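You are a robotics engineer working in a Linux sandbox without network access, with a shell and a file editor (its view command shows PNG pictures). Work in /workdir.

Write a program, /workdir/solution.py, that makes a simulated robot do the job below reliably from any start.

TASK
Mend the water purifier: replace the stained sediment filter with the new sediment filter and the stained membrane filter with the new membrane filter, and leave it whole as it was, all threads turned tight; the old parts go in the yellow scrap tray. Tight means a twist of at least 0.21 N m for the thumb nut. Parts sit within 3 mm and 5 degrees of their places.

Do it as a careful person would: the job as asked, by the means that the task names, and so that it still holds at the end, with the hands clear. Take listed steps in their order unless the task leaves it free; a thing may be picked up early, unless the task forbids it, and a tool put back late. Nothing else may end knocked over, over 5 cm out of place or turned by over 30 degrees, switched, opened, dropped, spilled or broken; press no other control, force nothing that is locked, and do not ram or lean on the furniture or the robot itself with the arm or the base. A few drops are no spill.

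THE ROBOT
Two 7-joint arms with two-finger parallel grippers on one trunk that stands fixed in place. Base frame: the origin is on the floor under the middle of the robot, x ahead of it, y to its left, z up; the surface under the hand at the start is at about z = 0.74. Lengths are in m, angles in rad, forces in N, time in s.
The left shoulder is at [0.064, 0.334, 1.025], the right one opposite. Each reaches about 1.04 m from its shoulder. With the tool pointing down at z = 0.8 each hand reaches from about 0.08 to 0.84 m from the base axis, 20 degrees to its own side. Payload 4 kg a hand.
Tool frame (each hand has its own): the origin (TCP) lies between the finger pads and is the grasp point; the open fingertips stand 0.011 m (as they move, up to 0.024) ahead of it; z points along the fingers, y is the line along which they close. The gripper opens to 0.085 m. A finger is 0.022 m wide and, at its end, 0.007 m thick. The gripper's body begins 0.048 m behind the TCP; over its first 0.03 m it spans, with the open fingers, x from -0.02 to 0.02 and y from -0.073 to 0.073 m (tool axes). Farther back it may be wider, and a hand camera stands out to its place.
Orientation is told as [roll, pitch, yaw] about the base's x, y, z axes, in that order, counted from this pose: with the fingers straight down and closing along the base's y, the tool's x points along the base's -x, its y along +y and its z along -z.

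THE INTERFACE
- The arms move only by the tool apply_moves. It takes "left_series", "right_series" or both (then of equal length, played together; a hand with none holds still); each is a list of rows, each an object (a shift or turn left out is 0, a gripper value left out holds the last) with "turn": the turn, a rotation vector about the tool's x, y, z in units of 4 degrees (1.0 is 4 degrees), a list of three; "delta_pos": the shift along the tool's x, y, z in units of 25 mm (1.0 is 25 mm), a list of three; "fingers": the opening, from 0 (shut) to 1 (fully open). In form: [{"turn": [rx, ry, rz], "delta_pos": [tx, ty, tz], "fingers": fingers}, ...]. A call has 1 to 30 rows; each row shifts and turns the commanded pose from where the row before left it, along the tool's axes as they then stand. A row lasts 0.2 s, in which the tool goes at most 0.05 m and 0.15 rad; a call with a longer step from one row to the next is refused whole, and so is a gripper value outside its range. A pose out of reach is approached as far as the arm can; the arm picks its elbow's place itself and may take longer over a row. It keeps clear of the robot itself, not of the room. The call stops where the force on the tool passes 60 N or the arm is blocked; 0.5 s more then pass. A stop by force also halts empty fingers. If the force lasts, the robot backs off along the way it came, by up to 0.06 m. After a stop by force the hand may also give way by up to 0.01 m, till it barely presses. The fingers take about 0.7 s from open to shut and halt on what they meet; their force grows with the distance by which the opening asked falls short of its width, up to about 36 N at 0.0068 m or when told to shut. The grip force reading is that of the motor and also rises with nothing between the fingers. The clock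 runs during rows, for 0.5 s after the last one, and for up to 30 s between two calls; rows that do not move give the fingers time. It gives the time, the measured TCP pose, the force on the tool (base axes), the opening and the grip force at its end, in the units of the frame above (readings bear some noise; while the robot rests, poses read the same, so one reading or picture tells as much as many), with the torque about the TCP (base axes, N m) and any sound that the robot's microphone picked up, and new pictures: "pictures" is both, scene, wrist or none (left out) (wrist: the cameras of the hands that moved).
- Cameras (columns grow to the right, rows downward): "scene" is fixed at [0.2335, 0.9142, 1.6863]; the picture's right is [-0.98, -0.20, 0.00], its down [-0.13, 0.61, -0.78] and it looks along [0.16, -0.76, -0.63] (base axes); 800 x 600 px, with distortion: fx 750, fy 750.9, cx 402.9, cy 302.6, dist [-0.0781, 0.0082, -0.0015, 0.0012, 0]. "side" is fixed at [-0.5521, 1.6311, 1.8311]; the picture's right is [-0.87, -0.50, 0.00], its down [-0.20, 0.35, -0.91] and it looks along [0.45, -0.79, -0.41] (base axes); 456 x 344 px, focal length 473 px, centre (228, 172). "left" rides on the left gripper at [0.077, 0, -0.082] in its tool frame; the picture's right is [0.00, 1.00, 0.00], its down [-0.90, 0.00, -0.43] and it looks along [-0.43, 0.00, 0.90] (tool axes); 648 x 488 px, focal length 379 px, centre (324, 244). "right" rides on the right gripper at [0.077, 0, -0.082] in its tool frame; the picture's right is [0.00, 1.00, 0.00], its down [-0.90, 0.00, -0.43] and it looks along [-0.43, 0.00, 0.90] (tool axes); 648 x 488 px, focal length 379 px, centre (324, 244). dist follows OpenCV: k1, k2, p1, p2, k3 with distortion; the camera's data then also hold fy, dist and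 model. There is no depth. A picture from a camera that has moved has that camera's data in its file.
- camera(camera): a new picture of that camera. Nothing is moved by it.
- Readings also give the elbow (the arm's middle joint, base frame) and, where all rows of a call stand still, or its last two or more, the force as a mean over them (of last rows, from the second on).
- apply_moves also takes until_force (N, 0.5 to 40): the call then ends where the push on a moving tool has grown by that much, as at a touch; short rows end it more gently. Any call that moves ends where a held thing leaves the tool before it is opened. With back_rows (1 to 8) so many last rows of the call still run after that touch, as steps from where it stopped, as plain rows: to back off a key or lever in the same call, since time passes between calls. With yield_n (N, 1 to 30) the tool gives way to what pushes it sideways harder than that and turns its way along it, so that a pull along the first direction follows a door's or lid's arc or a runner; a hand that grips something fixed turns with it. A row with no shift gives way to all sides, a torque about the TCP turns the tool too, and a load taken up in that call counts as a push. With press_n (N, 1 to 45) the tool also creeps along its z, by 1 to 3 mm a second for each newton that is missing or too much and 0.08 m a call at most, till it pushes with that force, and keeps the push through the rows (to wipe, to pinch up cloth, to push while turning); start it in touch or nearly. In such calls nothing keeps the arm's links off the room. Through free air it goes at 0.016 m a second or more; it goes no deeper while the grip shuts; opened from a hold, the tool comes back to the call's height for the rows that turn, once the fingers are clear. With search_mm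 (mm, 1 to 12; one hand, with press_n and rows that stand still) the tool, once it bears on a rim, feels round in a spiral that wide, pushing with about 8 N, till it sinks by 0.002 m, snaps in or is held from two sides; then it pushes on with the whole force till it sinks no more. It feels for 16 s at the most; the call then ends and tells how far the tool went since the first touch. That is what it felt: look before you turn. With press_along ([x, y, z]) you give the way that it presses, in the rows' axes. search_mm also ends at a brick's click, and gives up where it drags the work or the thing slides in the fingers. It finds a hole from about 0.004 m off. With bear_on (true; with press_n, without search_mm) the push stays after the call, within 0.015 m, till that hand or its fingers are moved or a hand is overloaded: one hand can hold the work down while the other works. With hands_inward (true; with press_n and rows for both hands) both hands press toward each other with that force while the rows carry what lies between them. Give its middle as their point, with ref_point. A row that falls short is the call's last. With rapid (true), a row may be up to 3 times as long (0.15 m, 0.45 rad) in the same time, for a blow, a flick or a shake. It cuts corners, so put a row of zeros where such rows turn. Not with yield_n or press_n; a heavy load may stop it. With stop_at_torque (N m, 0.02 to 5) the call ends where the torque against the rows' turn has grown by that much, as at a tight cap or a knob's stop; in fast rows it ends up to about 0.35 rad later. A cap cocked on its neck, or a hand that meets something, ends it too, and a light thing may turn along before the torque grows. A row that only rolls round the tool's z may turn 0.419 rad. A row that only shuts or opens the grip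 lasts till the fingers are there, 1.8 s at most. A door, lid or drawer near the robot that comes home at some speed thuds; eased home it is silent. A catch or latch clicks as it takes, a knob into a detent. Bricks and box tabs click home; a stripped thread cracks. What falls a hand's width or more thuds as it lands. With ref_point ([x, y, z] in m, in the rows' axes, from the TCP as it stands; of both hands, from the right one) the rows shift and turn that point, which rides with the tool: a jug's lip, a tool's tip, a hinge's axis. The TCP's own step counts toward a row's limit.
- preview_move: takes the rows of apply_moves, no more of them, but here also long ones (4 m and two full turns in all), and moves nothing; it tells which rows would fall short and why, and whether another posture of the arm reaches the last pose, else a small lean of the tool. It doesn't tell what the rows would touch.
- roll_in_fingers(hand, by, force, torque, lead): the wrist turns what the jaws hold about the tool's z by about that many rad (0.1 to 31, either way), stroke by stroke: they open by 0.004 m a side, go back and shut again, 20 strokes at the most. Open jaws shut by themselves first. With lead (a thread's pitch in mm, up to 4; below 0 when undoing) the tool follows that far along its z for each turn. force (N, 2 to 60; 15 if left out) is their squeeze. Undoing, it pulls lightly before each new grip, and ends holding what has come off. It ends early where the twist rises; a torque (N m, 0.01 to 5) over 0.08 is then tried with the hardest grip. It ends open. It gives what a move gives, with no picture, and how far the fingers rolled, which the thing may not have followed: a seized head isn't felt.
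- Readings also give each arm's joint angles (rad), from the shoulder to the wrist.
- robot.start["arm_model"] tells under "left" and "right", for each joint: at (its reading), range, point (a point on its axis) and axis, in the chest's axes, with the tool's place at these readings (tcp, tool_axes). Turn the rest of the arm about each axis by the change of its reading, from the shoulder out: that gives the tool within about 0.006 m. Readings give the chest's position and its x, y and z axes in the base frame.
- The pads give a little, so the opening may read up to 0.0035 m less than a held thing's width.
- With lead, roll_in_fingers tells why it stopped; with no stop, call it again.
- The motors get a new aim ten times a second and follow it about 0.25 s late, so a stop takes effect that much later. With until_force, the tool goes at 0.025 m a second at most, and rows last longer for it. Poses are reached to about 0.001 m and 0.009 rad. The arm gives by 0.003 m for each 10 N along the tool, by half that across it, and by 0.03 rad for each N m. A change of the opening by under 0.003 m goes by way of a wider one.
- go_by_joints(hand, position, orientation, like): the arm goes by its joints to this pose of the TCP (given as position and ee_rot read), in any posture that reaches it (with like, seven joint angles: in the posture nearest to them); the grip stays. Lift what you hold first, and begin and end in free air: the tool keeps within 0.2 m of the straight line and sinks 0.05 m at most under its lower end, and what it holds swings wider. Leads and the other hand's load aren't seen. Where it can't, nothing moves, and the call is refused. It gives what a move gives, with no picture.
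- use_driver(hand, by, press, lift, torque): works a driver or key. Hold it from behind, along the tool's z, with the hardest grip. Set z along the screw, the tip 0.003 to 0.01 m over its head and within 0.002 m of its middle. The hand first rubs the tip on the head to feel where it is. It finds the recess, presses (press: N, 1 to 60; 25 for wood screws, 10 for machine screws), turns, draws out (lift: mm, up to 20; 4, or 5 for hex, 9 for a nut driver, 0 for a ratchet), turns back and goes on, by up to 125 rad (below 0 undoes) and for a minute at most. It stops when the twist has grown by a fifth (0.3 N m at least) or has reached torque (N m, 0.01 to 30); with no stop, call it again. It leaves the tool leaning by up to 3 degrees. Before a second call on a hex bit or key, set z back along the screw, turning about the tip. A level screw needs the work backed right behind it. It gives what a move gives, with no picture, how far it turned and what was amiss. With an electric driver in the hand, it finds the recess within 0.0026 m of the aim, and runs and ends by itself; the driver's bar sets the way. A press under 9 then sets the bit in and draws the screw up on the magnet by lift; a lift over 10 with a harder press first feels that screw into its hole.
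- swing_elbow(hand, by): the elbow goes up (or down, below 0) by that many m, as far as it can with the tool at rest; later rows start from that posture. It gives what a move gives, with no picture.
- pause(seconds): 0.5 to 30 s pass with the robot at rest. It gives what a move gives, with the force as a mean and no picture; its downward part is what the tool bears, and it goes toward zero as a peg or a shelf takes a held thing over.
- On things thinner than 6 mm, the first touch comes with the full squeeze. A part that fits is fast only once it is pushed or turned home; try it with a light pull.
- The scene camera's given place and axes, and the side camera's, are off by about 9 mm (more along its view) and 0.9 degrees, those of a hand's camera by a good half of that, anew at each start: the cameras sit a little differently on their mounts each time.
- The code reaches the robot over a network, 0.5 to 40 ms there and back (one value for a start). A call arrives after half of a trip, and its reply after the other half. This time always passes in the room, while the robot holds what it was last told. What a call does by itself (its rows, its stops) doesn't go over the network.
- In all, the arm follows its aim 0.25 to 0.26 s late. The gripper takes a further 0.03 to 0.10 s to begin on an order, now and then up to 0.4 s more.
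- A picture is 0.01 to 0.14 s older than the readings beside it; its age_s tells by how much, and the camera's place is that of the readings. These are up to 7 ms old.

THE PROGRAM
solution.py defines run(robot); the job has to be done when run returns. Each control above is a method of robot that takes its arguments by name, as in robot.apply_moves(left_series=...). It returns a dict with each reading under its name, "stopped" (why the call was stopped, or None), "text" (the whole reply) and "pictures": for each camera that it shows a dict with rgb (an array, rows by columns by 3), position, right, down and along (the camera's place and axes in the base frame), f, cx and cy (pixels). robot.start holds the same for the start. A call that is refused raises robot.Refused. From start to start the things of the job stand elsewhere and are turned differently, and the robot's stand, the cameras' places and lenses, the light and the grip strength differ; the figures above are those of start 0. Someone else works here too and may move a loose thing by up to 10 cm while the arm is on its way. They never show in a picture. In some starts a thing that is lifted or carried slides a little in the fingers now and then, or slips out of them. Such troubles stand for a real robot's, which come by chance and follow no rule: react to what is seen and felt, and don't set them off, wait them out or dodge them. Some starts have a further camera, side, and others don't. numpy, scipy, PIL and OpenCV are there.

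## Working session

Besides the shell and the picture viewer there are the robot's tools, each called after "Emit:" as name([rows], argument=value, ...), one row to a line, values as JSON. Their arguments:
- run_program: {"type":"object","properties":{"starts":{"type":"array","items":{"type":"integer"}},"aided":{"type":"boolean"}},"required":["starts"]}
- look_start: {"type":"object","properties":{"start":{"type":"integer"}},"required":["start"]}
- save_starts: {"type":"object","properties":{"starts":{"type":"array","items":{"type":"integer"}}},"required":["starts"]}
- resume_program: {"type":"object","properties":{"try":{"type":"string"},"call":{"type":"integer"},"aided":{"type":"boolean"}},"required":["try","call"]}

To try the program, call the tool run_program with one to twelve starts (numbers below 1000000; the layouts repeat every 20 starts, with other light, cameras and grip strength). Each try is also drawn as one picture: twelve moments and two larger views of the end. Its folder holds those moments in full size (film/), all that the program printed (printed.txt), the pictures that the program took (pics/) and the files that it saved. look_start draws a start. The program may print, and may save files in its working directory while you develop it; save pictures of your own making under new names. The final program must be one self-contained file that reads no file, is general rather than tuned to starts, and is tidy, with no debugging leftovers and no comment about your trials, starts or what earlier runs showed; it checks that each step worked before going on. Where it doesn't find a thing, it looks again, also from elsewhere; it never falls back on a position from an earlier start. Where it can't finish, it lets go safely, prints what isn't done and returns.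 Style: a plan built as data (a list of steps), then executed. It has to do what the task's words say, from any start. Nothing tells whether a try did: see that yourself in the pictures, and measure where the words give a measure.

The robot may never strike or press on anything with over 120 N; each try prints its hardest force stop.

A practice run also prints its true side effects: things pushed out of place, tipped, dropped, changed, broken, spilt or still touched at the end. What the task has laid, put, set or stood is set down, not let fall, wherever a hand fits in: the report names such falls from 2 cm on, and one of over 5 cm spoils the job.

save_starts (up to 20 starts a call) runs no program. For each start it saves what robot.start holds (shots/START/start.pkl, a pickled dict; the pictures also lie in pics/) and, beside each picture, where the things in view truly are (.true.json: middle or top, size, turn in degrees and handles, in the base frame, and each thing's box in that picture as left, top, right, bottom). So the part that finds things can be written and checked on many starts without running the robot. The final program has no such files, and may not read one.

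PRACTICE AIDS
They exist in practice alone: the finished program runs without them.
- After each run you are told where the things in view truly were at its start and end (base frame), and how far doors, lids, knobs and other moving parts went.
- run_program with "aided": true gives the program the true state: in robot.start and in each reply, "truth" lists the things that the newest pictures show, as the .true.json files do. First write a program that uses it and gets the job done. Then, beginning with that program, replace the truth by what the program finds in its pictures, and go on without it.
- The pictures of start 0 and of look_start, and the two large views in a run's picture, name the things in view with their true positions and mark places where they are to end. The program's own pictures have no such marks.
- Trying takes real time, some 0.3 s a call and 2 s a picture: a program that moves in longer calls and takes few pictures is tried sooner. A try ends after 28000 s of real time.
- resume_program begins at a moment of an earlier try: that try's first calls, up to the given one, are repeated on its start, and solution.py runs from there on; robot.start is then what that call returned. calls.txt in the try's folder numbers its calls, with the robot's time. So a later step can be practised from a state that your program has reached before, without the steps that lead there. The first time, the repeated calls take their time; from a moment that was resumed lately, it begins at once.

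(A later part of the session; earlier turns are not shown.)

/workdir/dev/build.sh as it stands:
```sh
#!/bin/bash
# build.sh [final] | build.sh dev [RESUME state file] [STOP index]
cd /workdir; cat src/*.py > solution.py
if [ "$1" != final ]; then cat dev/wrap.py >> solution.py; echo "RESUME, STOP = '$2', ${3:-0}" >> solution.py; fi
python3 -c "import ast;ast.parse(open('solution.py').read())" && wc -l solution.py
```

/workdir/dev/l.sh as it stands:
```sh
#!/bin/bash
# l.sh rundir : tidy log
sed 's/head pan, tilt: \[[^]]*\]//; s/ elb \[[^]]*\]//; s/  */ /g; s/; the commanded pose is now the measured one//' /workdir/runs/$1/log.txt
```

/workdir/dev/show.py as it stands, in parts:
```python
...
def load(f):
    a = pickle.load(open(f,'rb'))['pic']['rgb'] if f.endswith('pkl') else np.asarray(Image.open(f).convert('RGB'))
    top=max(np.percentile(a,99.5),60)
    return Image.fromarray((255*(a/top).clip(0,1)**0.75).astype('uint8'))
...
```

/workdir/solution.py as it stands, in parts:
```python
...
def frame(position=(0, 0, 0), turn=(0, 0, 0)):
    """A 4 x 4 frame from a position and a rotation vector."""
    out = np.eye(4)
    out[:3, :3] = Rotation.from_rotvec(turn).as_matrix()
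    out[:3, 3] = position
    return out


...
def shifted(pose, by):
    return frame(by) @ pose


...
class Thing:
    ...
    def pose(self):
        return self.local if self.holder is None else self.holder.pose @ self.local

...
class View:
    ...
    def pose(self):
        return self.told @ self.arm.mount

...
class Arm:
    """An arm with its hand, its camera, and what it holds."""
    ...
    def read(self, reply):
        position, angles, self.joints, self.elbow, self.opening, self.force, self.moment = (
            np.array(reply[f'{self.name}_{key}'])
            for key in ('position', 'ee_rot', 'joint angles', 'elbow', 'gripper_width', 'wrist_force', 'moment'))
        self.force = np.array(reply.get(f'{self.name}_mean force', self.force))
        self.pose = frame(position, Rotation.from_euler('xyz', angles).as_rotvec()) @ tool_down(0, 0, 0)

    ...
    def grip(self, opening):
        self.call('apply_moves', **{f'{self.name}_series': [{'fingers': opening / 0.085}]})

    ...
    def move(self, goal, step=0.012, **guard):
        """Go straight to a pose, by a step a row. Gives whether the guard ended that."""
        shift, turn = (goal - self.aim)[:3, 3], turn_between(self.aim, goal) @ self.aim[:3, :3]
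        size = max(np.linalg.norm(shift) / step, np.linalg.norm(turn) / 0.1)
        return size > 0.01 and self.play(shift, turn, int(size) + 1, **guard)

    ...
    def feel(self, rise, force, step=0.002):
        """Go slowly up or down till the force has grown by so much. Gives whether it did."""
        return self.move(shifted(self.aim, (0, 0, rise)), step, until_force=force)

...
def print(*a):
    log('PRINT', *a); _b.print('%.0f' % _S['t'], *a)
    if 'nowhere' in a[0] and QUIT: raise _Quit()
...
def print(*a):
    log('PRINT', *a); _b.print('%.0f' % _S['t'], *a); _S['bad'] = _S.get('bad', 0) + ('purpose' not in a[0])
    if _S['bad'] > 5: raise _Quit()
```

Emit:
run_program(starts=[1,4,7,14,9,15,102,6], aided=true)

```text
start 1: the program ran to its end; ended at 99 s after 46 calls; force stops 0; side effects: wp link0 is still touched; picture: runs/033_start1/film.png
truly, at the start (base frame, m): purifier base middle [0.518, -0.078, 0.829], turned -156.0 degrees; sediment filter middle [0.366, 0.105, 0.816], turned 93.0 degrees; carbon filter middle [0.552, -0.063, 0.846], turned -156.0 degrees; membrane filter middle [0.513, 0.149, 0.816], turned -25.0 degrees; polishing filter middle [0.414, -0.124, 0.846], turned -156.0 degrees; clamp plate middle [0.518, -0.078, 0.912], turned -156.0 degrees; link pipe middle [0.587, -0.047, 0.923], turned -156.0 degrees; link pipe middle [0.448, -0.109, 0.923], turned -156.0 degrees; thumb nut middle [0.664, -0.013, 0.914], turned -156.0 degrees; thumb nut middle [0.371, -0.143, 0.914], turned -156.0 degrees; stained sediment filter middle [0.622, -0.032, 0.846], turned -156.0 degrees; stained membrane filter middle [0.483, -0.093, 0.846], turned -156.0 degrees; scrap top [0.489, -0.3, 0.744], turned -85.0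 degrees; yellow scrap tray middle [0.489, -0.3, 0.762], turned -85.0 degrees
truly, at the end (base frame, m): purifier base middle [0.518, -0.078, 0.829], turned -156.0 degrees; sediment filter middle [0.366, 0.105, 0.816], turned 93.0 degrees; carbon filter middle [0.552, -0.063, 0.846], turned -156.0 degrees; membrane filter middle [0.513, 0.149, 0.816], turned -25.0 degrees; polishing filter middle [0.414, -0.124, 0.846], turned -156.0 degrees; clamp plate middle [0.518, -0.078, 0.912], turned -156.0 degrees; link pipe middle [0.379, -0.014, 0.866], turned 15.0 degrees; link pipe middle [0.448, -0.109, 0.923], turned -156.0 degrees; thumb nut middle [0.664, -0.013, 0.914], turned -156.0 degrees; thumb nut middle [0.371, -0.143, 0.914], turned -156.0 degrees; stained sediment filter middle [0.622, -0.032, 0.846], turned -156.0 degrees; stained membrane filter middle [0.483, -0.093, 0.846], turned -156.0 degrees; scrap top [0.489, -0.3, 0.744], turned -85.0 degrees; yellow spark button middle [0.38, 0.295, 0.753], turned -90.0 degrees; blue lock grip middle [0.475, 0.29, 0.752], turned -90.0 degrees; yellow scrap tray middle [0.489, -0.3, 0.762], turned -85.0 degrees
8 survey: go_by_joints was refused: it found no way there; nothing moved
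99 in tip: the right hand met something on its way down

start 4: the program ran to its end; ended at 959 s after 400 calls; force stops 0; side effects: wp link0 is still touched; picture: runs/033_start4/film.png
truly, at the start (base frame, m): purifier base middle [0.52, -0.16, 0.829], turned -105.0 degrees; sediment filter middle [0.364, -0.157, 0.816], turned -22.0 degrees; carbon filter middle [0.53, -0.123, 0.846], turned -105.0 degrees; membrane filter middle [0.33, -0.006, 0.816], turned 20.0 degrees; polishing filter middle [0.49, -0.27, 0.846], turned -105.0 degrees; clamp plate middle [0.52, -0.16, 0.912], turned -105.0 degrees; link pipe middle [0.54, -0.086, 0.923], turned -105.0 degrees; link pipe middle [0.5, -0.233, 0.923], turned -105.0 degrees; thumb nut middle [0.562, -0.005, 0.914], turned -105.0 degrees; thumb nut middle [0.478, -0.314, 0.914], turned -105.0 degrees; stained sediment filter middle [0.55, -0.05, 0.846], turned -105.0 degrees; stained membrane filter middle [0.51, -0.196, 0.846], turned -105.0 degrees; scrap top [0.484, -0.456, 0.744], turned -83.0 degrees; purifier leaflet middle [0.752, -0.117, 0.873], turned -85.0 degrees; black can cover middle [0.5, 0.205, 0.762], turned -90.0 degrees; blue lock grip middle [0.375, 0.19, 0.752], turned -90.0 degrees
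truly, at the end (base frame, m): purifier base middle [0.52, -0.16, 0.829], turned -105.0 degrees; sediment filter middle [0.364, -0.157, 0.816], turned -22.0 degrees; carbon filter middle [0.53, -0.123, 0.846], turned -105.0 degrees; membrane filter middle [0.33, -0.006, 0.816], turned 20.0 degrees; polishing filter middle [0.49, -0.27, 0.846], turned -105.0 degrees; clamp plate middle [0.52, -0.16, 0.912], turned -105.0 degrees; link pipe middle [0.445, 0.027, 0.75], turned -136.0 degrees; link pipe middle [0.5, -0.233, 0.923], turned -105.0 degrees; thumb nut middle [0.562, -0.005, 0.914], turned -105.0 degrees; thumb nut middle [0.478, -0.314, 0.914], turned -105.0 degrees; stained sediment filter middle [0.55, -0.05, 0.846], turned -105.0 degrees; stained membrane filter middle [0.51, -0.196, 0.846], turned -105.0 degrees; scrap top [0.484, -0.456, 0.744], turned -83.0 degrees; blue lock grip middle [0.375, 0.19, 0.752], turned -90.0 degrees; black can cover middle [0.5, 0.205, 0.762], turned -90.0 degrees; grey can cradle middle [0.5, 0.328, 0.754], turned -90.0 degrees
109 in tip: the first pipe is not where it was set down
109 tip: tipped on purpose
478 lay_aside: the first pipe does not stand up
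838 lay_aside: the first pipe does not stand up

start 7: the program ran to its end; ended at 966 s after 400 calls; force stops 0; side effects: none; picture: runs/033_start7/film.png
truly, at the start (base frame, m): purifier base middle [0.479, -0.105, 0.829], turned -131.0 degrees; sediment filter middle [0.467, 0.116, 0.816], turned 9.0 degrees; carbon filter middle [0.504, -0.076, 0.846], turned -131.0 degrees; membrane filter middle [0.507, 0.203, 0.816], turned -37.0 degrees; polishing filter middle [0.405, -0.191, 0.846], turned -131.0 degrees; clamp plate middle [0.479, -0.105, 0.912], turned -131.0 degrees; link pipe middle [0.528, -0.047, 0.923], turned -131.0 degrees; link pipe middle [0.429, -0.163, 0.923], turned -131.0 degrees; thumb nut middle [0.583, 0.016, 0.914], turned -131.0 degrees; thumb nut middle [0.375, -0.226, 0.914], turned -131.0 degrees; stained sediment filter middle [0.553, -0.018, 0.846], turned -131.0 degrees; stained membrane filter middle [0.454, -0.134, 0.846], turned -131.0 degrees; scrap top [0.425, -0.392, 0.744], turned -92.0 degrees; purifier leaflet middle [0.788, 0.084, 0.873], turned -87.0 degrees; black can cover middle [0.55, 0.305, 0.762], turned -90.0 degrees; yellow scrap tray middle [0.425, -0.392, 0.762], turned -92.0 degrees
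truly, at the end (base frame, m): purifier base middle [0.479, -0.105, 0.829], turned -131.0 degrees; sediment filter middle [0.467, 0.116, 0.816], turned 9.0 degrees; carbon filter middle [0.504, -0.076, 0.846], turned -131.0 degrees; membrane filter middle [0.507, 0.203, 0.816], turned -37.0 degrees; polishing filter middle [0.405, -0.191, 0.846], turned -131.0 degrees; clamp plate middle [0.479, -0.105, 0.912], turned -131.0 degrees; link pipe middle [0.375, -0.049, 0.755], turned -150.0 degrees; link pipe middle [0.429, -0.163, 0.923], turned -131.0 degrees; thumb nut middle [0.583, 0.016, 0.914], turned -131.0 degrees; thumb nut middle [0.375, -0.226, 0.914], turned -131.0 degrees; stained sediment filter middle [0.553, -0.018, 0.846], turned -131.0 degrees; stained membrane filter middle [0.454, -0.134, 0.846], turned -131.0 degrees; scrap top [0.425, -0.392, 0.744], turned -92.0 degrees; blue lock grip middle [0.425, 0.29, 0.752], turned -90.0 degrees; yellow scrap tray middle [0.425, -0.392, 0.762], turned -92.0 degrees; yellow spark button middle [0.33, 0.295, 0.753], turned -90.0 degrees
121 in tip: the first pipe is not where it was set down
121 tip: tipped on purpose
499 lay_aside: the first pipe does not stand up
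566 lay_aside: the first pipe is not where it was set down
830 lay_aside: the first pipe is not where it was set down
918 lay_aside: the first pipe is not where it was set down

start 14: the program ran to its end; ended at 661 s after 269 calls; force stops 0; side effects: none; picture: runs/033_start14/film.png
truly, at the start (base frame, m): purifier base middle [0.444, -0.081, 0.829], turned -47.0 degrees; sediment filter middle [0.321, 0.194, 0.816], turned 6.0 degrees; carbon filter middle [0.418, -0.053, 0.846], turned -47.0 degrees; membrane filter middle [0.433, 0.149, 0.816], turned -111.0 degrees; polishing filter middle [0.522, -0.164, 0.846], turned -47.0 degrees; clamp plate middle [0.444, -0.081, 0.912], turned -47.0 degrees; link pipe middle [0.392, -0.025, 0.923], turned -47.0 degrees; link pipe middle [0.496, -0.136, 0.923], turned -47.0 degrees; thumb nut middle [0.334, 0.036, 0.914], turned -47.0 degrees; thumb nut middle [0.553, -0.197, 0.914], turned -47.0 degrees; stained sediment filter middle [0.366, 0.003, 0.846], turned -47.0 degrees; stained membrane filter middle [0.47, -0.108, 0.846], turned -47.0 degrees; scrap top [0.425, -0.369, 0.744], turned -107.0 degrees; yellow scrap tray middle [0.425, -0.369, 0.762], turned -107.0 degrees; blue lock grip middle [0.425, 0.29, 0.752], turned -90.0 degrees; black can cover middle [0.55, 0.305, 0.762], turned -90.0 degrees
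truly, at the end (base frame, m): purifier base middle [0.444, -0.081, 0.829], turned -47.0 degrees; sediment filter middle [0.321, 0.194, 0.816], turned 6.0 degrees; carbon filter middle [0.418, -0.053, 0.846], turned -47.0 degrees; membrane filter middle [0.433, 0.149, 0.816], turned -111.0 degrees; polishing filter middle [0.522, -0.164, 0.846], turned -47.0 degrees; clamp plate middle [0.444, -0.081, 0.912], turned -47.0 degrees; link pipe middle [0.679, -0.448, 0.749], turned 109.0 degrees; link pipe middle [0.496, -0.136, 0.923], turned -47.0 degrees; thumb nut middle [0.334, 0.036, 0.914], turned -47.0 degrees; thumb nut middle [0.553, -0.197, 0.914], turned -47.0 degrees; stained sediment filter middle [0.366, 0.003, 0.846], turned -47.0 degrees; stained membrane filter middle [0.47, -0.108, 0.846], turned -47.0 degrees; scrap top [0.425, -0.369, 0.744], turned -107.0 degrees; yellow scrap tray middle [0.425, -0.369, 0.762], turned -107.0 degrees; orange gas can middle [0.41, 0.425, 0.805], turned -90.0 degrees; green battery middle [0.355, 0.36, 0.765], turned -90.0 degrees
123 tip: tipped on purpose
390 lay_aside: the first pipe is not where it was set down
480 lay_aside: the first pipe is not where it was set down
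571 lay_aside: the first pipe is not where it was set down
653 lay_aside: the right hand met something on its way down
657 lay_aside: the right hand met something on its way down
661 lay_aside: the right hand met something on its way down

start 9: the program ran to its end; ended at 456 s after 208 calls; force stops 0; side effects: none; picture: runs/033_start9/film.png
truly, at the start (base frame, m): purifier base middle [0.413, -0.071, 0.829], turned -59.0 degrees; sediment filter middle [0.354, 0.172, 0.816], turned -88.0 degrees; carbon filter middle [0.393, -0.038, 0.846], turned -59.0 degrees; membrane filter middle [0.46, 0.204, 0.816], turned 21.0 degrees; polishing filter middle [0.473, -0.168, 0.846], turned -59.0 degrees; clamp plate middle [0.413, -0.071, 0.912], turned -59.0 degrees; link pipe middle [0.374, -0.006, 0.923], turned -59.0 degrees; link pipe middle [0.453, -0.135, 0.923], turned -59.0 degrees; thumb nut middle [0.33, 0.066, 0.914], turned -59.0 degrees; thumb nut middle [0.497, -0.207, 0.914], turned -59.0 degrees; stained sediment filter middle [0.354, 0.027, 0.846], turned -59.0 degrees; stained membrane filter middle [0.433, -0.103, 0.846], turned -59.0 degrees; scrap top [0.488, -0.367, 0.744], turned -102.0 degrees; yellow scrap tray middle [0.488, -0.367, 0.762], turned -102.0 degrees; yellow spark button middle [0.33, 0.295, 0.753], turned -90.0 degrees; blue lock grip middle [0.425, 0.29, 0.752], turned -90.0 degrees
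truly, at the end (base frame, m): purifier base middle [0.413, -0.071, 0.829], turned -59.0 degrees; sediment filter middle [0.354, 0.172, 0.816], turned -88.0 degrees; carbon filter middle [0.393, -0.038, 0.846], turned -59.0 degrees; membrane filter middle [0.46, 0.204, 0.816], turned 21.0 degrees; polishing filter middle [0.473, -0.168, 0.846], turned -59.0 degrees; clamp plate middle [0.413, -0.071, 0.912], turned -59.0 degrees; link pipe middle [0.374, -0.006, 0.923], turned -59.0 degrees; link pipe middle [0.453, -0.135, 0.923], turned -59.0 degrees; thumb nut middle [0.33, 0.066, 0.914], turned -59.0 degrees; thumb nut middle [0.619, -0.134, 0.749], turned 10.0 degrees; stained sediment filter middle [0.354, 0.027, 0.846], turned -59.0 degrees; stained membrane filter middle [0.433, -0.103, 0.846], turned -59.0 degrees; scrap top [0.488, -0.367, 0.744], turned -102.0 degrees; orange gas can middle [0.41, 0.425, 0.805], turned -90.0 degrees; green battery middle [0.355, 0.36, 0.765], turned -90.0 degrees; pot support middle [0.333, 0.535, 0.764], turned 0.0 degrees
248 tip: tipped on purpose
334 tip: tipped on purpose
419 in tip: the second nut is not where it was set down
419 tip: tipped on purpose
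456 The purifier is mended.

start 15: the program ran to its end; ended at 514 s after 289 calls; force stops 0; side effects: wp plate is still touched; wp filter1 is still touched; picture: runs/033_start15/film.png
truly, at the start (base frame, m): purifier base middle [0.513, -0.142, 0.829], turned -99.0 degrees; sediment filter middle [0.396, 0.141, 0.816], turned -132.0 degrees; carbon filter middle [0.519, -0.104, 0.846], turned -99.0 degrees; membrane filter middle [0.528, 0.111, 0.816], turned 20.0 degrees; polishing filter middle [0.496, -0.254, 0.846], turned -99.0 degrees; clamp plate middle [0.513, -0.142, 0.912], turned -99.0 degrees; link pipe middle [0.524, -0.066, 0.923], turned -99.0 degrees; link pipe middle [0.502, -0.217, 0.923], turned -99.0 degrees; thumb nut middle [0.537, 0.017, 0.914], turned -99.0 degrees; thumb nut middle [0.489, -0.3, 0.914], turned -99.0 degrees; stained sediment filter middle [0.53, -0.029, 0.846], turned -99.0 degrees; stained membrane filter middle [0.507, -0.179, 0.846], turned -99.0 degrees; scrap top [0.375, -0.441, 0.744], turned -94.0 degrees; blue lock grip middle [0.425, 0.24, 0.752], turned -90.0 degrees; yellow scrap tray middle [0.375, -0.441, 0.762], turned -94.0 degrees; black can cover middle [0.55, 0.255, 0.762], turned -90.0 degrees
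truly, at the end (base frame, m): purifier base middle [0.513, -0.142, 0.829], turned -99.0 degrees; sediment filter middle [0.396, 0.141, 0.816], turned -132.0 degrees; carbon filter middle [0.52, -0.104, 0.846], turned -98.0 degrees; membrane filter middle [0.528, 0.111, 0.816], turned 20.0 degrees; polishing filter middle [0.496, -0.254, 0.846], turned -99.0 degrees; clamp plate middle [0.683, -0.432, 0.794], turned 15.0 degrees; link pipe middle [0.622, -0.25, 0.755], turned -105.0 degrees; link pipe middle [0.64, -0.358, 0.755], turned -120.0 degrees; thumb nut middle [0.298, 0.11, 0.749], turned 45.0 degrees; thumb nut middle [0.577, -0.358, 0.749], turned -55.0 degrees; stained sediment filter middle [0.53, -0.029, 0.846], turned -99.0 degrees; stained membrane filter middle [0.507, -0.179, 0.846], turned -99.0 degrees; scrap top [0.375, -0.441, 0.744], turned -94.0 degrees; yellow scrap tray middle [0.375, -0.441, 0.762], turned -94.0 degrees; orange gas can middle [0.41, 0.375, 0.805], turned -90.0 degrees; purifier leaflet middle [0.817, -0.014, 0.873], turned -92.0 degrees
514 in tip: stopped in row 8 (right hand): the arm was blocked (forearm on something outside); the commanded pose is now the measured one

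start 102: the program ran to its end; ended at 460 s after 234 calls; force stops 0; side effects: none; picture: runs/033_start102/film.png
truly, at the start (base frame, m): purifier base middle [0.42, -0.061, 0.829], turned -86.0 degrees; sediment filter middle [0.584, -0.053, 0.816], turned -85.0 degrees; carbon filter middle [0.417, -0.023, 0.846], turned -86.0 degrees; membrane filter middle [0.607, 0.123, 0.816], turned -86.0 degrees; polishing filter middle [0.429, -0.175, 0.846], turned -86.0 degrees; clamp plate middle [0.42, -0.061, 0.912], turned -86.0 degrees; link pipe middle [0.414, 0.014, 0.923], turned -86.0 degrees; link pipe middle [0.426, -0.137, 0.923], turned -86.0 degrees; thumb nut middle [0.407, 0.098, 0.914], turned -86.0 degrees; thumb nut middle [0.432, -0.221, 0.914], turned -86.0 degrees; stained sediment filter middle [0.411, 0.052, 0.846], turned -86.0 degrees; stained membrane filter middle [0.423, -0.099, 0.846], turned -86.0 degrees; scrap top [0.434, -0.374, 0.744], turned -99.0 degrees; yellow scrap tray middle [0.434, -0.374, 0.762], turned -99.0 degrees
truly, at the end (base frame, m): purifier base middle [0.42, -0.061, 0.829], turned -86.0 degrees; sediment filter middle [0.481, -0.381, 0.82], turned -160.0 degrees; carbon filter middle [0.417, -0.023, 0.846], turned -86.0 degrees; membrane filter middle [0.386, -0.366, 0.82], turned -116.0 degrees; polishing filter middle [0.429, -0.175, 0.846], turned -86.0 degrees; clamp plate middle [0.42, -0.061, 0.912], turned -86.0 degrees; link pipe middle [0.414, 0.014, 0.923], turned -86.0 degrees; link pipe middle [0.426, -0.137, 0.923], turned -86.0 degrees; thumb nut middle [0.407, 0.098, 0.914], turned -86.0 degrees; thumb nut middle [0.432, -0.221, 0.914], turned -86.0 degrees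; stained sediment filter middle [0.411, 0.052, 0.846], turned -86.0 degrees; stained membrane filter middle [0.423, -0.099, 0.846], turned -86.0 degrees; scrap top [0.434, -0.374, 0.744], turned -99.0 degrees; orange gas can middle [0.46, 0.425, 0.805], turned -90.0 degrees; green battery middle [0.405, 0.36, 0.765], turned -90.0 degrees; gas knob middle [0.365, 0.425, 0.749], turned -20.0 degrees
460 The purifier is mended.

start 6: the program ran to its end; ended at 451 s after 241 calls; force stops 0; side effects: none; picture: runs/033_start6/film.png
truly, at the start (base frame, m): purifier base middle [0.57, -0.176, 0.829], turned -58.0 degrees; sediment filter middle [0.365, -0.027, 0.816], turned -127.0 degrees; carbon filter middle [0.549, -0.144, 0.846], turned -58.0 degrees; membrane filter middle [0.599, 0.056, 0.816], turned -176.0 degrees; polishing filter middle [0.63, -0.272, 0.846], turned -58.0 degrees; clamp plate middle [0.57, -0.176, 0.912], turned -58.0 degrees; link pipe middle [0.529, -0.112, 0.923], turned -58.0 degrees; link pipe middle [0.61, -0.24, 0.923], turned -58.0 degrees; thumb nut middle [0.484, -0.041, 0.914], turned -58.0 degrees; thumb nut middle [0.655, -0.311, 0.914], turned -58.0 degrees; stained sediment filter middle [0.509, -0.08, 0.846], turned -58.0 degrees; stained membrane filter middle [0.59, -0.208, 0.846], turned -58.0 degrees; scrap top [0.535, -0.459, 0.744], turned -96.0 degrees; black can cover middle [0.6, 0.205, 0.762], turned -90.0 degrees; blue lock grip middle [0.475, 0.19, 0.752], turned -90.0 degrees; yellow spark button middle [0.38, 0.195, 0.753], turned -90.0 degrees
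truly, at the end (base frame, m): purifier base middle [0.57, -0.176, 0.829], turned -58.0 degrees; sediment filter middle [0.489, -0.454, 0.82], turned 173.0 degrees; carbon filter middle [0.549, -0.144, 0.846], turned -58.0 degrees; membrane filter middle [0.584, -0.463, 0.82], turned 124.0 degrees; polishing filter middle [0.63, -0.272, 0.846], turned -58.0 degrees; clamp plate middle [0.57, -0.176, 0.912], turned -58.0 degrees; link pipe middle [0.529, -0.111, 0.923], turned -58.0 degrees; link pipe middle [0.61, -0.24, 0.923], turned -58.0 degrees; thumb nut middle [0.484, -0.041, 0.914], turned -58.0 degrees; thumb nut middle [0.655, -0.311, 0.914], turned -58.0 degrees; stained sediment filter middle [0.509, -0.079, 0.846], turned -58.0 degrees; stained membrane filter middle [0.59, -0.208, 0.846], turned -58.0 degrees; orange gas can middle [0.46, 0.325, 0.805], turned -90.0 degrees; pot support middle [0.383, 0.435, 0.764], turned 0.0 degrees; pot support middle [0.383, 0.485, 0.764], turned 0.0 degrees; pot support middle [0.383, 0.535, 0.764], turned 0.0 degrees
451 The purifier is mended.
```

```bash
cd /workdir; dev/l.sh 033_start4 | awk '$1>=62 && $1<=140' | grep -v "fit \(new\|scrap\|purif\|stained\)" | awk '!/ fit / || $7>0.5' | cut -c1-165 | head -90
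```

```text
 63 128.3 LOOK right 
 63 128.3 fit first pipe' sup 0.69 moved [-0.3 4. 0. ] at [243.7 117. 740. ] -104.9 err [-0.5 -0.1 0.6] 0.1 tilt 90
 63 128.3 fit first pipe' sup 0.75 moved [-3. -4.1 -6.1] at [241. 117.9 741.9] -104.5 err [-1.6 0.2 3.6] 0.5 tilt 90
 63 128.3 STEP 2 lay_aside first pipe cpu 25
 64 140.2 r joints [243.8 116.6 990.4] rot [0.002, 0.0, -1.834] F [-0.1, 1.0, 0.6] M [0.02, 0.03, -0.02] w 0.0283
 65 140.9 r grip [243.9 116.7 990.4] rot [0.002, 0.0, -1.834] F [0.1, 0.2, -0.2] M [-0.04, -0.01, -0.03] w 0.0283
 67 141.9 LOOK right 
 67 141.9 fit first pipe' sup 0.97 moved [-0.4 -0.1 -0. ] at [243.3 116.8 740. ] -105.1 err [-0.9 -0.2 0.6] -0.1 tilt 90
 68 147.6 r rows25 until_force=5 [243.2 116.4 866.3] rot [0.002, -0.002, -1.834] F [0.1, 0.7, -0.1] M [0.0, -0.03, -0.02] w 0.0283
 70 148.6 LOOK right 
 70 148.6 fit first pipe' sup 0.81 moved [ 0.5 -0.1 0. ] at [243.8 116.7 740. ] -104.8 err [-0.4 -0.4 0.6] 0.2 tilt 90
 70 148.6 fit first pipe' sup 0.85 moved [-0.1 0. -0. ] at [243.7 116.7 740. ] -104.9 err [-0.5 -0.3 0.6] 0.1 tilt 90
 71 149.6 r rows1 [243.6 117.3 866.7] rot [0.002, 0.0, -1.834] F [0.4, -0.4, 0.9] M [0.0, 0.01, 0.01] w 0.0283
 72 152.3 r rows11 until_force=5 [244.6 116.7 812. ] rot [0.002, -0.002, -1.834] F [0.8, 0.1, 0.3] M [-0.01, -0.01, -0.04] w 0.0283
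 73 154.8 r rows10 until_force=5 [244.8 116.5 766.3] rot [0.002, 0.0, -1.834] F [0.2, -0.2, 0.4] M [-0.02, -0.02, 0.0] w 0.0283
 74 156.0 r grip [244.8 116.6 766.5] rot [0.002, 0.0, -1.834] F [0.5, 0.5, 0.2] M [0.02, -0.02, -0.06] w 0.0137
 75 157.9 r rows7 until_force=12 [245.4 116.2 799.3] rot [0.0, -0.002, -1.834] F [-1.1, -0.8, -0.5] M [0.02, -0.03, 0.0] w 0.0137
 76 160.2 r rows8 [243.4 117.5 990.1] rot [0.002, -0.002, -1.834] F [0.2, 0.1, -0.2] M [-0.01, -0.03, -0.01] w 0.0137
 77 163.1 r joints [433.4 37.5 989.8] rot [0.004, 0.0, -2.355] F [-0.7, 0.1, 0.2] M [0.02, -0.05, 0.02] w 0.0137
 79 164.1 LOOK right held first pipe err [-0.1 -0.3 0.2] 0.1 tilt 90
 80 167.1 r rows12 [434.1 37.9 991. ] rot [1.128, 0.002, -2.358] F [-0.9, 0.0, 0.0] M [-0.01, 0.0, -0.05] w 0.0137
 81 168.8 r joints [434.1 37.6 990.1] rot [1.129, 0.002, -2.358] F [-0.3, 0.5, -0.1] M [0.0, -0.03, 0.0] w 0.0137 right hand out of reach, approached as far as the a
 82 175.4 r rows30 until_force=5 [434.2 36.5 843.6] rot [1.129, 0.002, -2.358] F [0.4, -0.4, -0.5] M [0.01, 0.05, 0.0] w 0.0137
 83 177.3 r rows7 until_force=5 [433.3 36.9 809.7] rot [1.131, 0.002, -2.356] F [0.3, 0.9, 0.2] M [0.01, 0.04, 0.01] w 0.0137
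 84 180.8 r rows30 until_force=3 [434.2 37.6 772.1] rot [1.131, 0.0, -2.358] F [0.8, -0.4, -0.2] M [-0.08, 0.04, -0.02] w 0.0137 FORCE
 85 181.7 r grip [433.6 36.8 772.3] rot [1.129, 0.0, -2.358] F [0.7, 0.0, -0.2] M [0.05, -0.01, -0.02] w 0.0189
 86 186.5 r rows21 [408.2 62.9 788.2] rot [1.129, 0.0, -2.356] F [0.2, -0.1, 0.6] M [-0.03, 0.0, 0.0] w 0.0189
 87 188.8 r rows9 [409.4 62.4 986.2] rot [1.127, 0.0, -2.358] F [-0.6, 0.6, 0.1] M [0.01, -0.01, 0.03] w 0.0189
 88 191.9 r rows12 [408.6 62.6 991. ] rot [0.004, 0.004, -2.354] F [-0.2, 0.5, 0.5] M [0.01, 0.0, 0.01] w 0.0189
 90 192.9 LOOK right 
 91 200.8 r joints [ 377.9 41. 1040.1] rot [-0.003, -0.001, -0.147] F [-0.3, 0.2, 0.6] M [0.03, 0.03, 0.0] w 0.0189
 93 201.8 LOOK right 
 94 207.3 r joints [ 458.8 99.9 1040.1] rot [0.0, 0.0, -1.744] F [-0.6, -0.2, 0.8] M [-0.01, -0.01, 0.0] w 0.0189
 96 208.3 LOOK right 
 97 213.1 r joints [ 515.5 16.7 1039.9] rot [0.005, 0.0, 2.943] F [0.5, -0.3, 0.3] M [0.0, 0.0, -0.01] w 0.0189
 99 214.2 LOOK right 
 99 214.2 fit first pipe sup 0.55 moved [-7.5 -4.6 -2.2] at [569.5 -20.6 745.8] -53.6 err [129.6 -53.6 11.2] 77.4 tilt 90
 99 214.2 fit first pipe' sup 0.67 moved [-3.9 -5.1 0. ] at [447.1 26.9 740. ] -131.1 err [-0.5 -0.2 0.6] -0.1 tilt 90
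 99 214.2 fit first pipe' sup 0.71 moved [ 1.4 1.8 -8.5] at [446.4 27.8 739.5] -131.0 err [-0.4 -0.1 0.9] -0.0 tilt 90
 99 214.2 fit first pipe' sup 0.58 moved [-3.5 -4.3 -3.3] at [591.5 -86.3 744.7] -104.9 err [ 141.5 -116.2 4.6] 26.1 tilt 90
 100 229.2 r joints [447.5 26.8 990.3] rot [0.003, 0.0, -2.288] F [0.9, -0.9, 0.4] M [0.0, -0.02, -0.01] w 0.0189
 101 230.2 r grip [447.4 26.7 990.4] rot [0.003, 0.0, -2.29] F [0.1, -0.6, 0.0] M [0.0, -0.01, -0.02] w 0.0275
 103 231.2 LOOK right 
 103 231.2 fit first pipe' sup 0.79 moved [-1. -0.4 -0. ] at [446.1 26.5 740. ] -132.2 err [-1.4 -0.5 0.6] -1.2 tilt 90
 104 236.9 r rows25 until_force=5 [446.8 27.7 866.1] rot [0.003, 0.0, -2.307] F [1.1, -0.2, 0.3] M [-0.02, 0.05, 0.0] w 0.0275
 106 237.9 LOOK right 
 106 237.9 fit first pipe' sup 0.69 moved [ 0.7 0.1 -0. ] at [446.8 26.6 740. ] -132.0 err [-0.7 -0.4 0.6] -1.0 tilt 90
 106 237.9 fit first pipe' sup 0.72 moved [ 0.5 -0.2 -0. ] at [447.3 26.4 740. ] -131.2 err [-0.3 -0.7 0.6] -0.2 tilt 90
 107 238.8 r rows1 [447.7 27.2 866.1] rot [0.002, 0.0, -2.29] F [0.2, -0.9, -0.8] M [0.0, 0.0, 0.01] w 0.0275
 108 241.6 r rows11 until_force=5 [447.5 27.4 812.3] rot [0.002, -0.002, -2.29] F [0.0, 0.3, 0.6] M [0.01, 0.01, -0.03] w 0.0275
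 109 244.1 r rows10 until_force=5 [449.3 27. 767.8] rot [0.002, 0.0, -2.29] F [0.4, -0.7, 0.0] M [-0.02, -0.04, 0.02] w 0.0275
 110 245.2 r grip [449. 27.2 767.7] rot [0.002, 0.0, -2.29] F [-0.6, -0.3, 0.1] M [0.01, 0.04, 0.0] w 0.0145
 111 247.2 r rows7 until_force=12 [447.6 26.9 798.5] rot [0.004, 0.0, -2.29] F [0.2, 0.3, -0.1] M [0.0, 0.01, -0.02] w 0.0145
 112 249.3 r rows8 [447.8 28.5 990. ] rot [0.002, -0.002, -2.29] F [0.9, -0.3, -1.3] M [-0.02, 0.05, 0.01] w 0.0145
 113 251.2 r joints [433.8 39.5 990.2] rot [0.002, 0.0, -2.356] F [-1.6, 0.0, 0.5] M [-0.01, 0.02, -0.01] w 0.0145
 115 252.2 LOOK right held first pipe err [-0.6 0.5 0.1] 0.0 tilt 90
 116 255.2 r rows12 [433.7 40.4 990.3] rot [1.134, 0.002, -2.358] F [-0.2, -0.9, -0.8] M [-0.03, -0.01, 0.0] w 0.0145
 117 256.9 r joints [434.2 39.9 989.9] rot [1.131, 0.003, -2.358] F [0.6, 0.3, 0.7] M [-0.04, -0.01, 0.0] w 0.0145 right hand out of reach, approached as far as the 
 118 263.4 r rows30 until_force=5 [433.7 38.8 843. ] rot [1.131, 0.002, -2.358] F [0.4, 0.2, 0.0] M [-0.05, 0.0, -0.03] w 0.0145
 119 265.4 r rows7 until_force=5 [435.8 38.6 809.5] rot [1.133, 0.002, -2.358] F [-0.1, 0.9, -0.4] M [-0.01, -0.01, 0.0] w 0.0145
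 120 268.9 r rows30 until_force=3 [435.6 38.5 772.5] rot [1.133, 0.002, -2.358] F [-0.2, 0.2, -0.2] M [-0.03, 0.06, 0.0] w 0.0145 FORCE
 121 269.8 r grip [435.6 38.5 772.4] rot [1.133, 0.002, -2.358] F [0.6, 0.5, 0.2] M [-0.06, 0.0, -0.01] w 0.0188
 122 274.6 r rows21 [409.9 64.5 789.1] rot [1.133, 0.002, -2.358] F [0.3, 0.1, 0.7] M [0.0, 0.02, -0.05] w 0.0188
 123 276.9 r rows9 [409.9 62.7 989.3] rot [1.129, 0.002, -2.358] F [0.0, 0.7, -0.7] M [0.0, 0.02, -0.01] w 0.0188
 124 280.0 r rows12 [409.9 64.8 989.9] rot [-0.002, 0.001, -2.355] F [0.3, -0.5, -0.5] M [-0.04, 0.04, 0.02] w 0.0188
 126 281.0 LOOK right 
 127 288.8 r joints [ 376.6 41.8 1039.9] rot [-0.002, -0.002, -0.143] F [-0.5, -0.6, -0.2] M [0.02, 0.02, -0.06] w 0.0188
 129 289.9 LOOK right 
 130 295.4 r joints [ 457. 101.5 1039.8] rot [0.005, 0.002, -1.742] F [0.3, -0.3, 0.1] M [-0.04, 0.03, 0.02] w 0.0188
 132 296.4 LOOK right 
 133 301.2 r joints [ 514.3 17.9 1039.5] rot [-0.004, -0.002, 2.942] F [0.5, 0.0, -0.6] M [0.02, 0.02, 0.03] w 0.0188
 135 302.2 LOOK right 
 135 302.2 fit first pipe' sup 0.72 moved [-2.6 -4.3 0. ] at [445.4 27.7 740. ] -128.9 err [-0.4 0.4 0.6] 0.1 tilt 90
 135 302.2 fit first pipe' sup 0.73 moved [-3.4 -3.4 -8.2] at [444.6 28.6 739.8] -128.8 err [-0.3 0.5 1.2] 0.2 tilt 90
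 136 317.1 r joints [445.2 27.5 989.7] rot [0.0, 0.0, -2.253] F [0.6, -0.8, -0.2] M [-0.03, -0.01, 0.05] w 0.0188
 137 318.1 r grip [445.1 27.5 989.6] rot [0.0, 0.0, -2.253] F [0.1, 0.7, 0.4] M [-0.02, -0.02, -0.02] w 0.0279
 139 319.1 LOOK right 
 139 319.1 fit first pipe' sup 0.72 moved [-0.7 0.3 -0. ] at [444.7 28. 740. ] -129.0 err [-1. 0.6 0.6] 0.0 tilt 90
 140 324.8 r rows25 until_force=5 [445.3 27. 867.6] rot [-0.002, -0.002, -2.253] F [-0.1, -0.1, 0.8] M [0.0, 0.02, 0.01] w 0.0279
```

```bash
cd /workdir; sed -n 82,87p runs/033_start4/calls.txt | cut -c1-150; cat > dev/x11.py <<'E'
import pickle
def run(robot):
    st = pickle.load(open('/workdir/runs/033_start4/state01.pkl', 'rb'))
    class W:
        start = {**robot.start, **st['start']}
        def __getattr__(s, n): return getattr(robot, n)
    arm = Arm(W(), 'right')
    def tell(what):
        t = robot.camera(camera='right')['truth']
        print(what, (arm.pose[:3, 3] * 1000).round(1), arm.force, arm.opening, [(x['centre'], x['tilt']) for x in t if x['name'] == 'link pipe' and x['centre'][2] < 0.85])
    tell('start')
    arm.grip(0.0136 + 0.002); tell('loose')
    arm.feel(-0.005, force=3, step=0.001); tell('pressed')
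    back = -arm.aim[:2, 2] / np.hypot(*arm.aim[:2, 2])
    for k in range(2):
        arm.move(shifted(arm.aim, (*0.003 * back, 0.0007)), step=0.001); tell('drag')
    arm.grip(0.0136 + 0.0055); tell('open')
    arm.move(arm.aim @ frame((0, 0, -0.04)), step=0.002); tell('out')
E
dev/build.sh final; cat dev/x11.py >> solution.py
```

```text
82 175.4 s apply_moves
83 177.3 s apply_moves
84 180.8 s apply_moves
85 181.7 s apply_moves
86 186.5 s apply_moves
87 188.8 s apply_moves
1554 solution.py
```

Emit:
resume_program(try="033_start4", call=84, aided=true)

```text
start 4: the program ran to its end; ended at 192 s after 13 calls; force stops 0; side effects: none; picture: runs/034_start4/film.png
truly, at the start (base frame, m): purifier base middle [0.52, -0.16, 0.829], turned -105.0 degrees; sediment filter middle [0.364, -0.157, 0.816], turned -22.0 degrees; carbon filter middle [0.53, -0.123, 0.846], turned -105.0 degrees; membrane filter middle [0.33, -0.006, 0.816], turned 20.0 degrees; polishing filter middle [0.49, -0.27, 0.846], turned -105.0 degrees; clamp plate middle [0.52, -0.16, 0.912], turned -105.0 degrees; link pipe middle [0.54, -0.086, 0.923], turned -105.0 degrees; link pipe middle [0.5, -0.233, 0.923], turned -105.0 degrees; thumb nut middle [0.562, -0.005, 0.914], turned -105.0 degrees; thumb nut middle [0.478, -0.314, 0.914], turned -105.0 degrees; stained sediment filter middle [0.55, -0.05, 0.846], turned -105.0 degrees; stained membrane filter middle [0.51, -0.196, 0.846], turned -105.0 degrees; scrap top [0.484, -0.456, 0.744], turned -83.0 degrees; purifier leaflet middle [0.752, -0.117, 0.873], turned -85.0 degrees; black can cover middle [0.5, 0.205, 0.762], turned -90.0 degrees; blue lock grip middle [0.375, 0.19, 0.752], turned -90.0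 degrees
truly, at the end (base frame, m): purifier base middle [0.52, -0.16, 0.829], turned -105.0 degrees; sediment filter middle [0.364, -0.157, 0.816], turned -22.0 degrees; carbon filter middle [0.53, -0.123, 0.846], turned -105.0 degrees; membrane filter middle [0.33, -0.006, 0.816], turned 20.0 degrees; polishing filter middle [0.49, -0.27, 0.846], turned -105.0 degrees; clamp plate middle [0.52, -0.16, 0.912], turned -105.0 degrees; link pipe middle [0.438, 0.034, 0.749], turned -131.0 degrees; link pipe middle [0.5, -0.233, 0.923], turned -105.0 degrees; thumb nut middle [0.562, -0.005, 0.914], turned -105.0 degrees; thumb nut middle [0.478, -0.314, 0.914], turned -105.0 degrees; stained sediment filter middle [0.55, -0.05, 0.846], turned -105.0 degrees; stained membrane filter middle [0.51, -0.196, 0.846], turned -105.0 degrees; scrap top [0.484, -0.456, 0.744], turned -83.0 degrees; black can cover middle [0.5, 0.205, 0.762], turned -90.0 degrees; orange gas can middle [0.36, 0.325, 0.805], turned -90.0 degrees; grey can cradle middle [0.5, 0.328, 0.754], turned -90.0 degrees
start [434.1  37.5 772.1] [-0.7 -0.4  1.2] 0.0141 [([0.443, 0.029, 0.758], 25)]
loose [433.7  36.7 772.2] [0.02 0.01 0.17] 0.0154 [([0.442, 0.03, 0.758], 23)]
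pressed [434.7  37.3 769.5] [-0.1 -0.5  0.7] 0.0158 [([0.44, 0.031, 0.758], 16)]
drag [433.1  38.7 769.8] [-0.9 -0.6  0.3] 0.0158 [([0.439, 0.032, 0.757], 15)]
drag [429.2  41.1 770.1] [0.3 0.  1.1] 0.0158 [([0.436, 0.034, 0.757], 15)]
open [429.4  40.9 770. ] [ 0.13 -0.24  0.1 ] 0.0187 [([0.435, 0.035, 0.757], 11)]
out [404.   66.9 788. ] [ 0.2  0.6 -0.3] 0.0187 [([0.438, 0.034, 0.749], 90)]
```

```bash
cd /workdir; python3 - <<'E'
s=open('dev/x11.py').read(); s=s[:s.index("    arm.grip(0.0136 + 0.002)")]
open('dev/x11h.py','w').write(s)
E
dev/build.sh final; cat dev/x11h.py >> solution.py; cat >> solution.py <<'E'
    arm.grip(0.0136 + 0.005); tell('open')
    back = -arm.aim[:2, 2] / np.hypot(*arm.aim[:2, 2])
    for k in range(4):
        arm.move(shifted(arm.aim, (*0.01 * back, 0)), step=0.002); tell('out')
E
```

```text
1554 solution.py
```

Emit:
resume_program(try="033_start4", call=84, aided=true)

```text
start 4: the program ran to its end; ended at 189 s after 11 calls; force stops 0; side effects: none; picture: runs/035_start4/film.png
truly, at the start (base frame, m): purifier base middle [0.52, -0.16, 0.829], turned -105.0 degrees; sediment filter middle [0.364, -0.157, 0.816], turned -22.0 degrees; carbon filter middle [0.53, -0.123, 0.846], turned -105.0 degrees; membrane filter middle [0.33, -0.006, 0.816], turned 20.0 degrees; polishing filter middle [0.49, -0.27, 0.846], turned -105.0 degrees; clamp plate middle [0.52, -0.16, 0.912], turned -105.0 degrees; link pipe middle [0.54, -0.086, 0.923], turned -105.0 degrees; link pipe middle [0.5, -0.233, 0.923], turned -105.0 degrees; thumb nut middle [0.562, -0.005, 0.914], turned -105.0 degrees; thumb nut middle [0.478, -0.314, 0.914], turned -105.0 degrees; stained sediment filter middle [0.55, -0.05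, 0.846], turned -105.0 degrees; stained membrane filter middle [0.51, -0.196, 0.846], turned -105.0 degrees; scrap top [0.484, -0.456, 0.744], turned -83.0 degrees; purifier leaflet middle [0.752, -0.117, 0.873], turned -85.0 degrees; black can cover middle [0.5, 0.205, 0.762], turned -90.0 degrees; blue lock grip middle [0.375, 0.19, 0.752], turned -90.0 degrees
truly, at the end (base frame, m): purifier base middle [0.52, -0.16, 0.829], turned -105.0 degrees; sediment filter middle [0.364, -0.157, 0.816], turned -22.0 degrees; carbon filter middle [0.53, -0.123, 0.846], turned -105.0 degrees; membrane filter middle [0.33, -0.006, 0.816], turned 20.0 degrees; polishing filter middle [0.49, -0.27, 0.846], turned -105.0 degrees; clamp plate middle [0.52, -0.16, 0.912], turned -105.0 degrees; link pipe middle [0.433, 0.039, 0.755], turned -131.0 degrees; link pipe middle [0.5, -0.233, 0.923], turned -105.0 degrees; thumb nut middle [0.562, -0.005, 0.914], turned -105.0 degrees; thumb nut middle [0.478, -0.314, 0.914], turned -105.0 degrees; stained sediment filter middle [0.55, -0.05, 0.846], turned -105.0 degrees; stained membrane filter middle [0.51, -0.196, 0.846], turned -105.0 degrees; scrap top [0.484, -0.456, 0.744], turned -83.0 degrees; blue lock grip middle [0.375, 0.19, 0.752], turned -90.0 degrees; black can cover middle [0.5, 0.205, 0.762], turned -90.0 degrees; green battery middle [0.305, 0.26, 0.765], turned -90.0 degrees
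start [434.1  37.5 772.1] [-0.7 -0.4  1.2] 0.0141 [([0.443, 0.029, 0.758], 25)]
open [433.7  36.7 772.1] [0.03 0.01 0.2 ] 0.0186 [([0.441, 0.031, 0.758], 17)]
out [427.1  43.8 772. ] [ 0.3 -0.3  0.3] 0.0186 [([0.437, 0.035, 0.757], 9)]
out [420.6  50.1 770.9] [0.1 0.4 1.3] 0.0186 [([0.434, 0.039, 0.756], 0)]
out [414.   57.9 771.1] [-0.4 -1.2 -0.4] 0.0186 [([0.433, 0.039, 0.755], 0)]
out [406.4  65.1 772.5] [ 0.1  0.2 -0.4] 0.0186 [([0.433, 0.039, 0.755], 0)]
```

```bash
cd /workdir; f(){ sed 's/head pan, tilt: \[[^]]*\]//; s/  */ /g' runs/$1/log.txt | grep -v " fit " | grep -B$2 -m1 "PRINT.*\(met something\|blocked\)" | cut -c1-215; echo; }; f 033_start1 5; f 033_start15 6; f 033_start14 7;  sed 's/head pan, tilt: \[[^]]*\]//; s/  */ /g' runs/033_start4/log.txt | awk '$1>=80 && $1<=84' | cut -c1-150; cat runs/033_start14/printed.txt | head -3; python3 -c "
import pickle,numpy as np
print(np.round(pickle.load(open('/workdir/runs/033_start4/state01.pkl','rb'))['start']['arm_model']['right']['range'],2).tolist())"
```

```text
 41 88.8 r joints [376.2 -4.1 990.2] rot [0.0, 0.0, 0.257] F [0.8, 0.3, -0.8] M [-0.02, -0.04, -0.01] w 0.0136 elb [ 13 -17 141]
 43 89.8 LOOK right held first pipe err [-0. 0.2 -1. ] -0.3 tilt 0
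 44 92.4 r rows9 [375.4 -4.9 990.4] rot [-0.904, -0.004, 0.262] F [0.1, -0.8, -0.2] M [0.05, 0.0, 0.0] w 0.0136 elb [ 11 1 127]
 45 93.7 r joints [375.4 -4.8 989.9] rot [-0.904, -0.004, 0.262] F [0.3, 0.1, -0.4] M [0.0, -0.06, 0.0] w 0.0136 elb [ 14 -2 129] right hand out of reach, approached as far as the arm can: row 1
 46 99.3 r rows30 until_force=5 [375.4 -2.4 875.5] rot [-0.904, -0.002, 0.262] F [0.3, 0.3, -0.1] M [0.01, -0.01, 0.01] w 0.0136 elb [ 15 2 124] FORCE
 46 99.3 PRINT in tip: the right hand met something on its way down

 284 497.6 LOOK right held clamp plate err [-0.5 -1.5 -0.7] 0.5 tilt 0
 285 500.6 r rows12 [ 670.6 -419.7 997.6] rot [-1.098, -0.002, 0.265] F [0.3, 0.4, -1.6] M [0.03, 0.02, 0.03] w 0.0119 elb [ 32 -1 112]
 286 502.6 r joints [ 670.6 -419.7 997.2] rot [-1.094, -0.002, 0.263] F [0.8, 0.0, -1.3] M [0.08, 0.0, 0.0] w 0.0119 elb [ 31 -5 121] right hand out of reach, approached as far as the arm can: row 1
 287 509.1 r rows30 until_force=5 [ 670.7 -418.6 850.3] rot [-1.101, 0.0, 0.263] F [-0.3, 0.0, -2.4] M [0.02, 0.02, -0.01] w 0.0119 elb [ 33 0 103]
 288 511.4 r rows9 until_force=5 [ 669.7 -418.7 805.6] rot [-1.101, 0.0, 0.263] F [0.4, 0.1, -2.4] M [0.04, 0.02, 0.04] w 0.0119 elb [32 -1 99]
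 289 513.5 r rows30 until_force=3 [ 676.7 -414.9 803.2] rot [-1.092, -0.037, 0.262] F [0.1, -0.1, -2.4] M [0.04, 0.03, -0.01] w 0.0119 elb [33 -1 99] the right forearm leant on something, up to 67 N stopped in row 8
 289 513.5 PRINT in tip: stopped in row 8 (right hand): the arm was blocked (forearm on something outside); the commanded pose is now the measured one

 250 624.1 LOOK right 
 251 629.0 r joints [ 700. -323.7 1039.8] rot [-0.002, 0.002, 1.993] F [0.7, -0.2, 0.9] M [0.02, 0.0, -0.03] w 0.0277 elb [ 41 -26 126] 
 253 630.0 LOOK right 
 254 649.8 r joints [ 672. -445.9 990.7] rot [0.002, -0.019, -1.222] F [-3.5, 6.4, 1.8] M [-0.66, -0.32, -0.22] w 0.0277 elb [ 40 -29 127] 
 255 650.5 r grip [ 672. -445.9 990.7] rot [0.002, -0.019, -1.222] F [-4.3, 6.6, 0.4] M [-0.59, -0.31, -0.2] w 0.0277 elb [ 40 -29 127] 
 257 651.5 LOOK right 
 258 652.9 r rows25 until_force=5 [ 672.6 -445.6 982.7] rot [-0.004, -0.021, -1.217] F [-0.2, 0.9, 0.6] M [-0.03, -0.02, 0.02] w 0.0277 elb [ 40 -28 127] FORCE
 258 652.9 PRINT lay_aside: the right hand met something on its way down

 80 167.1 r rows12 [434.1 37.9 991. ] rot [1.128, 0.002, -2.358] F [-0.9, 0.0, 0.0] M [-0.01, 0.0, -0.05] w 0.0137 elb [ 4 3 125]
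 81 168.8 r joints [434.1 37.6 990.1] rot [1.129, 0.002, -2.358] F [-0.3, 0.5, -0.1] M [0.0, -0.03, 0.0] w 0.0137 elb [ 11 -1 129] right hand out of r
 82 175.4 r rows30 until_force=5 [434.2 36.5 843.6] rot [1.129, 0.002, -2.358] F [0.4, -0.4, -0.5] M [0.01, 0.05, 0.0] w 0.0137 elb [ 12 5 120]
 83 177.3 r rows7 until_force=5 [433.3 36.9 809.7] rot [1.131, 0.002, -2.356] F [0.3, 0.9, 0.2] M [0.01, 0.04, 0.01] w 0.0137 elb [ 13 6 118]
 84 180.8 r rows30 until_force=3 [434.2 37.6 772.1] rot [1.131, 0.0, -2.358] F [0.8, -0.4, -0.2] M [-0.08, 0.04, -0.02] w 0.0137 elb [ 13 6 115] FORCE
123 tip: tipped on purpose
390 lay_aside: the first pipe is not where it was set down
480 lay_aside: the first pipe is not where it was set down
[[-3.05, 3.05], [-2.2, 2.2], [-3.05, 3.05], [0.03, 2.53], [-3.05, 3.05], [-2.04, 2.04], [-3.05, 3.05]]
```

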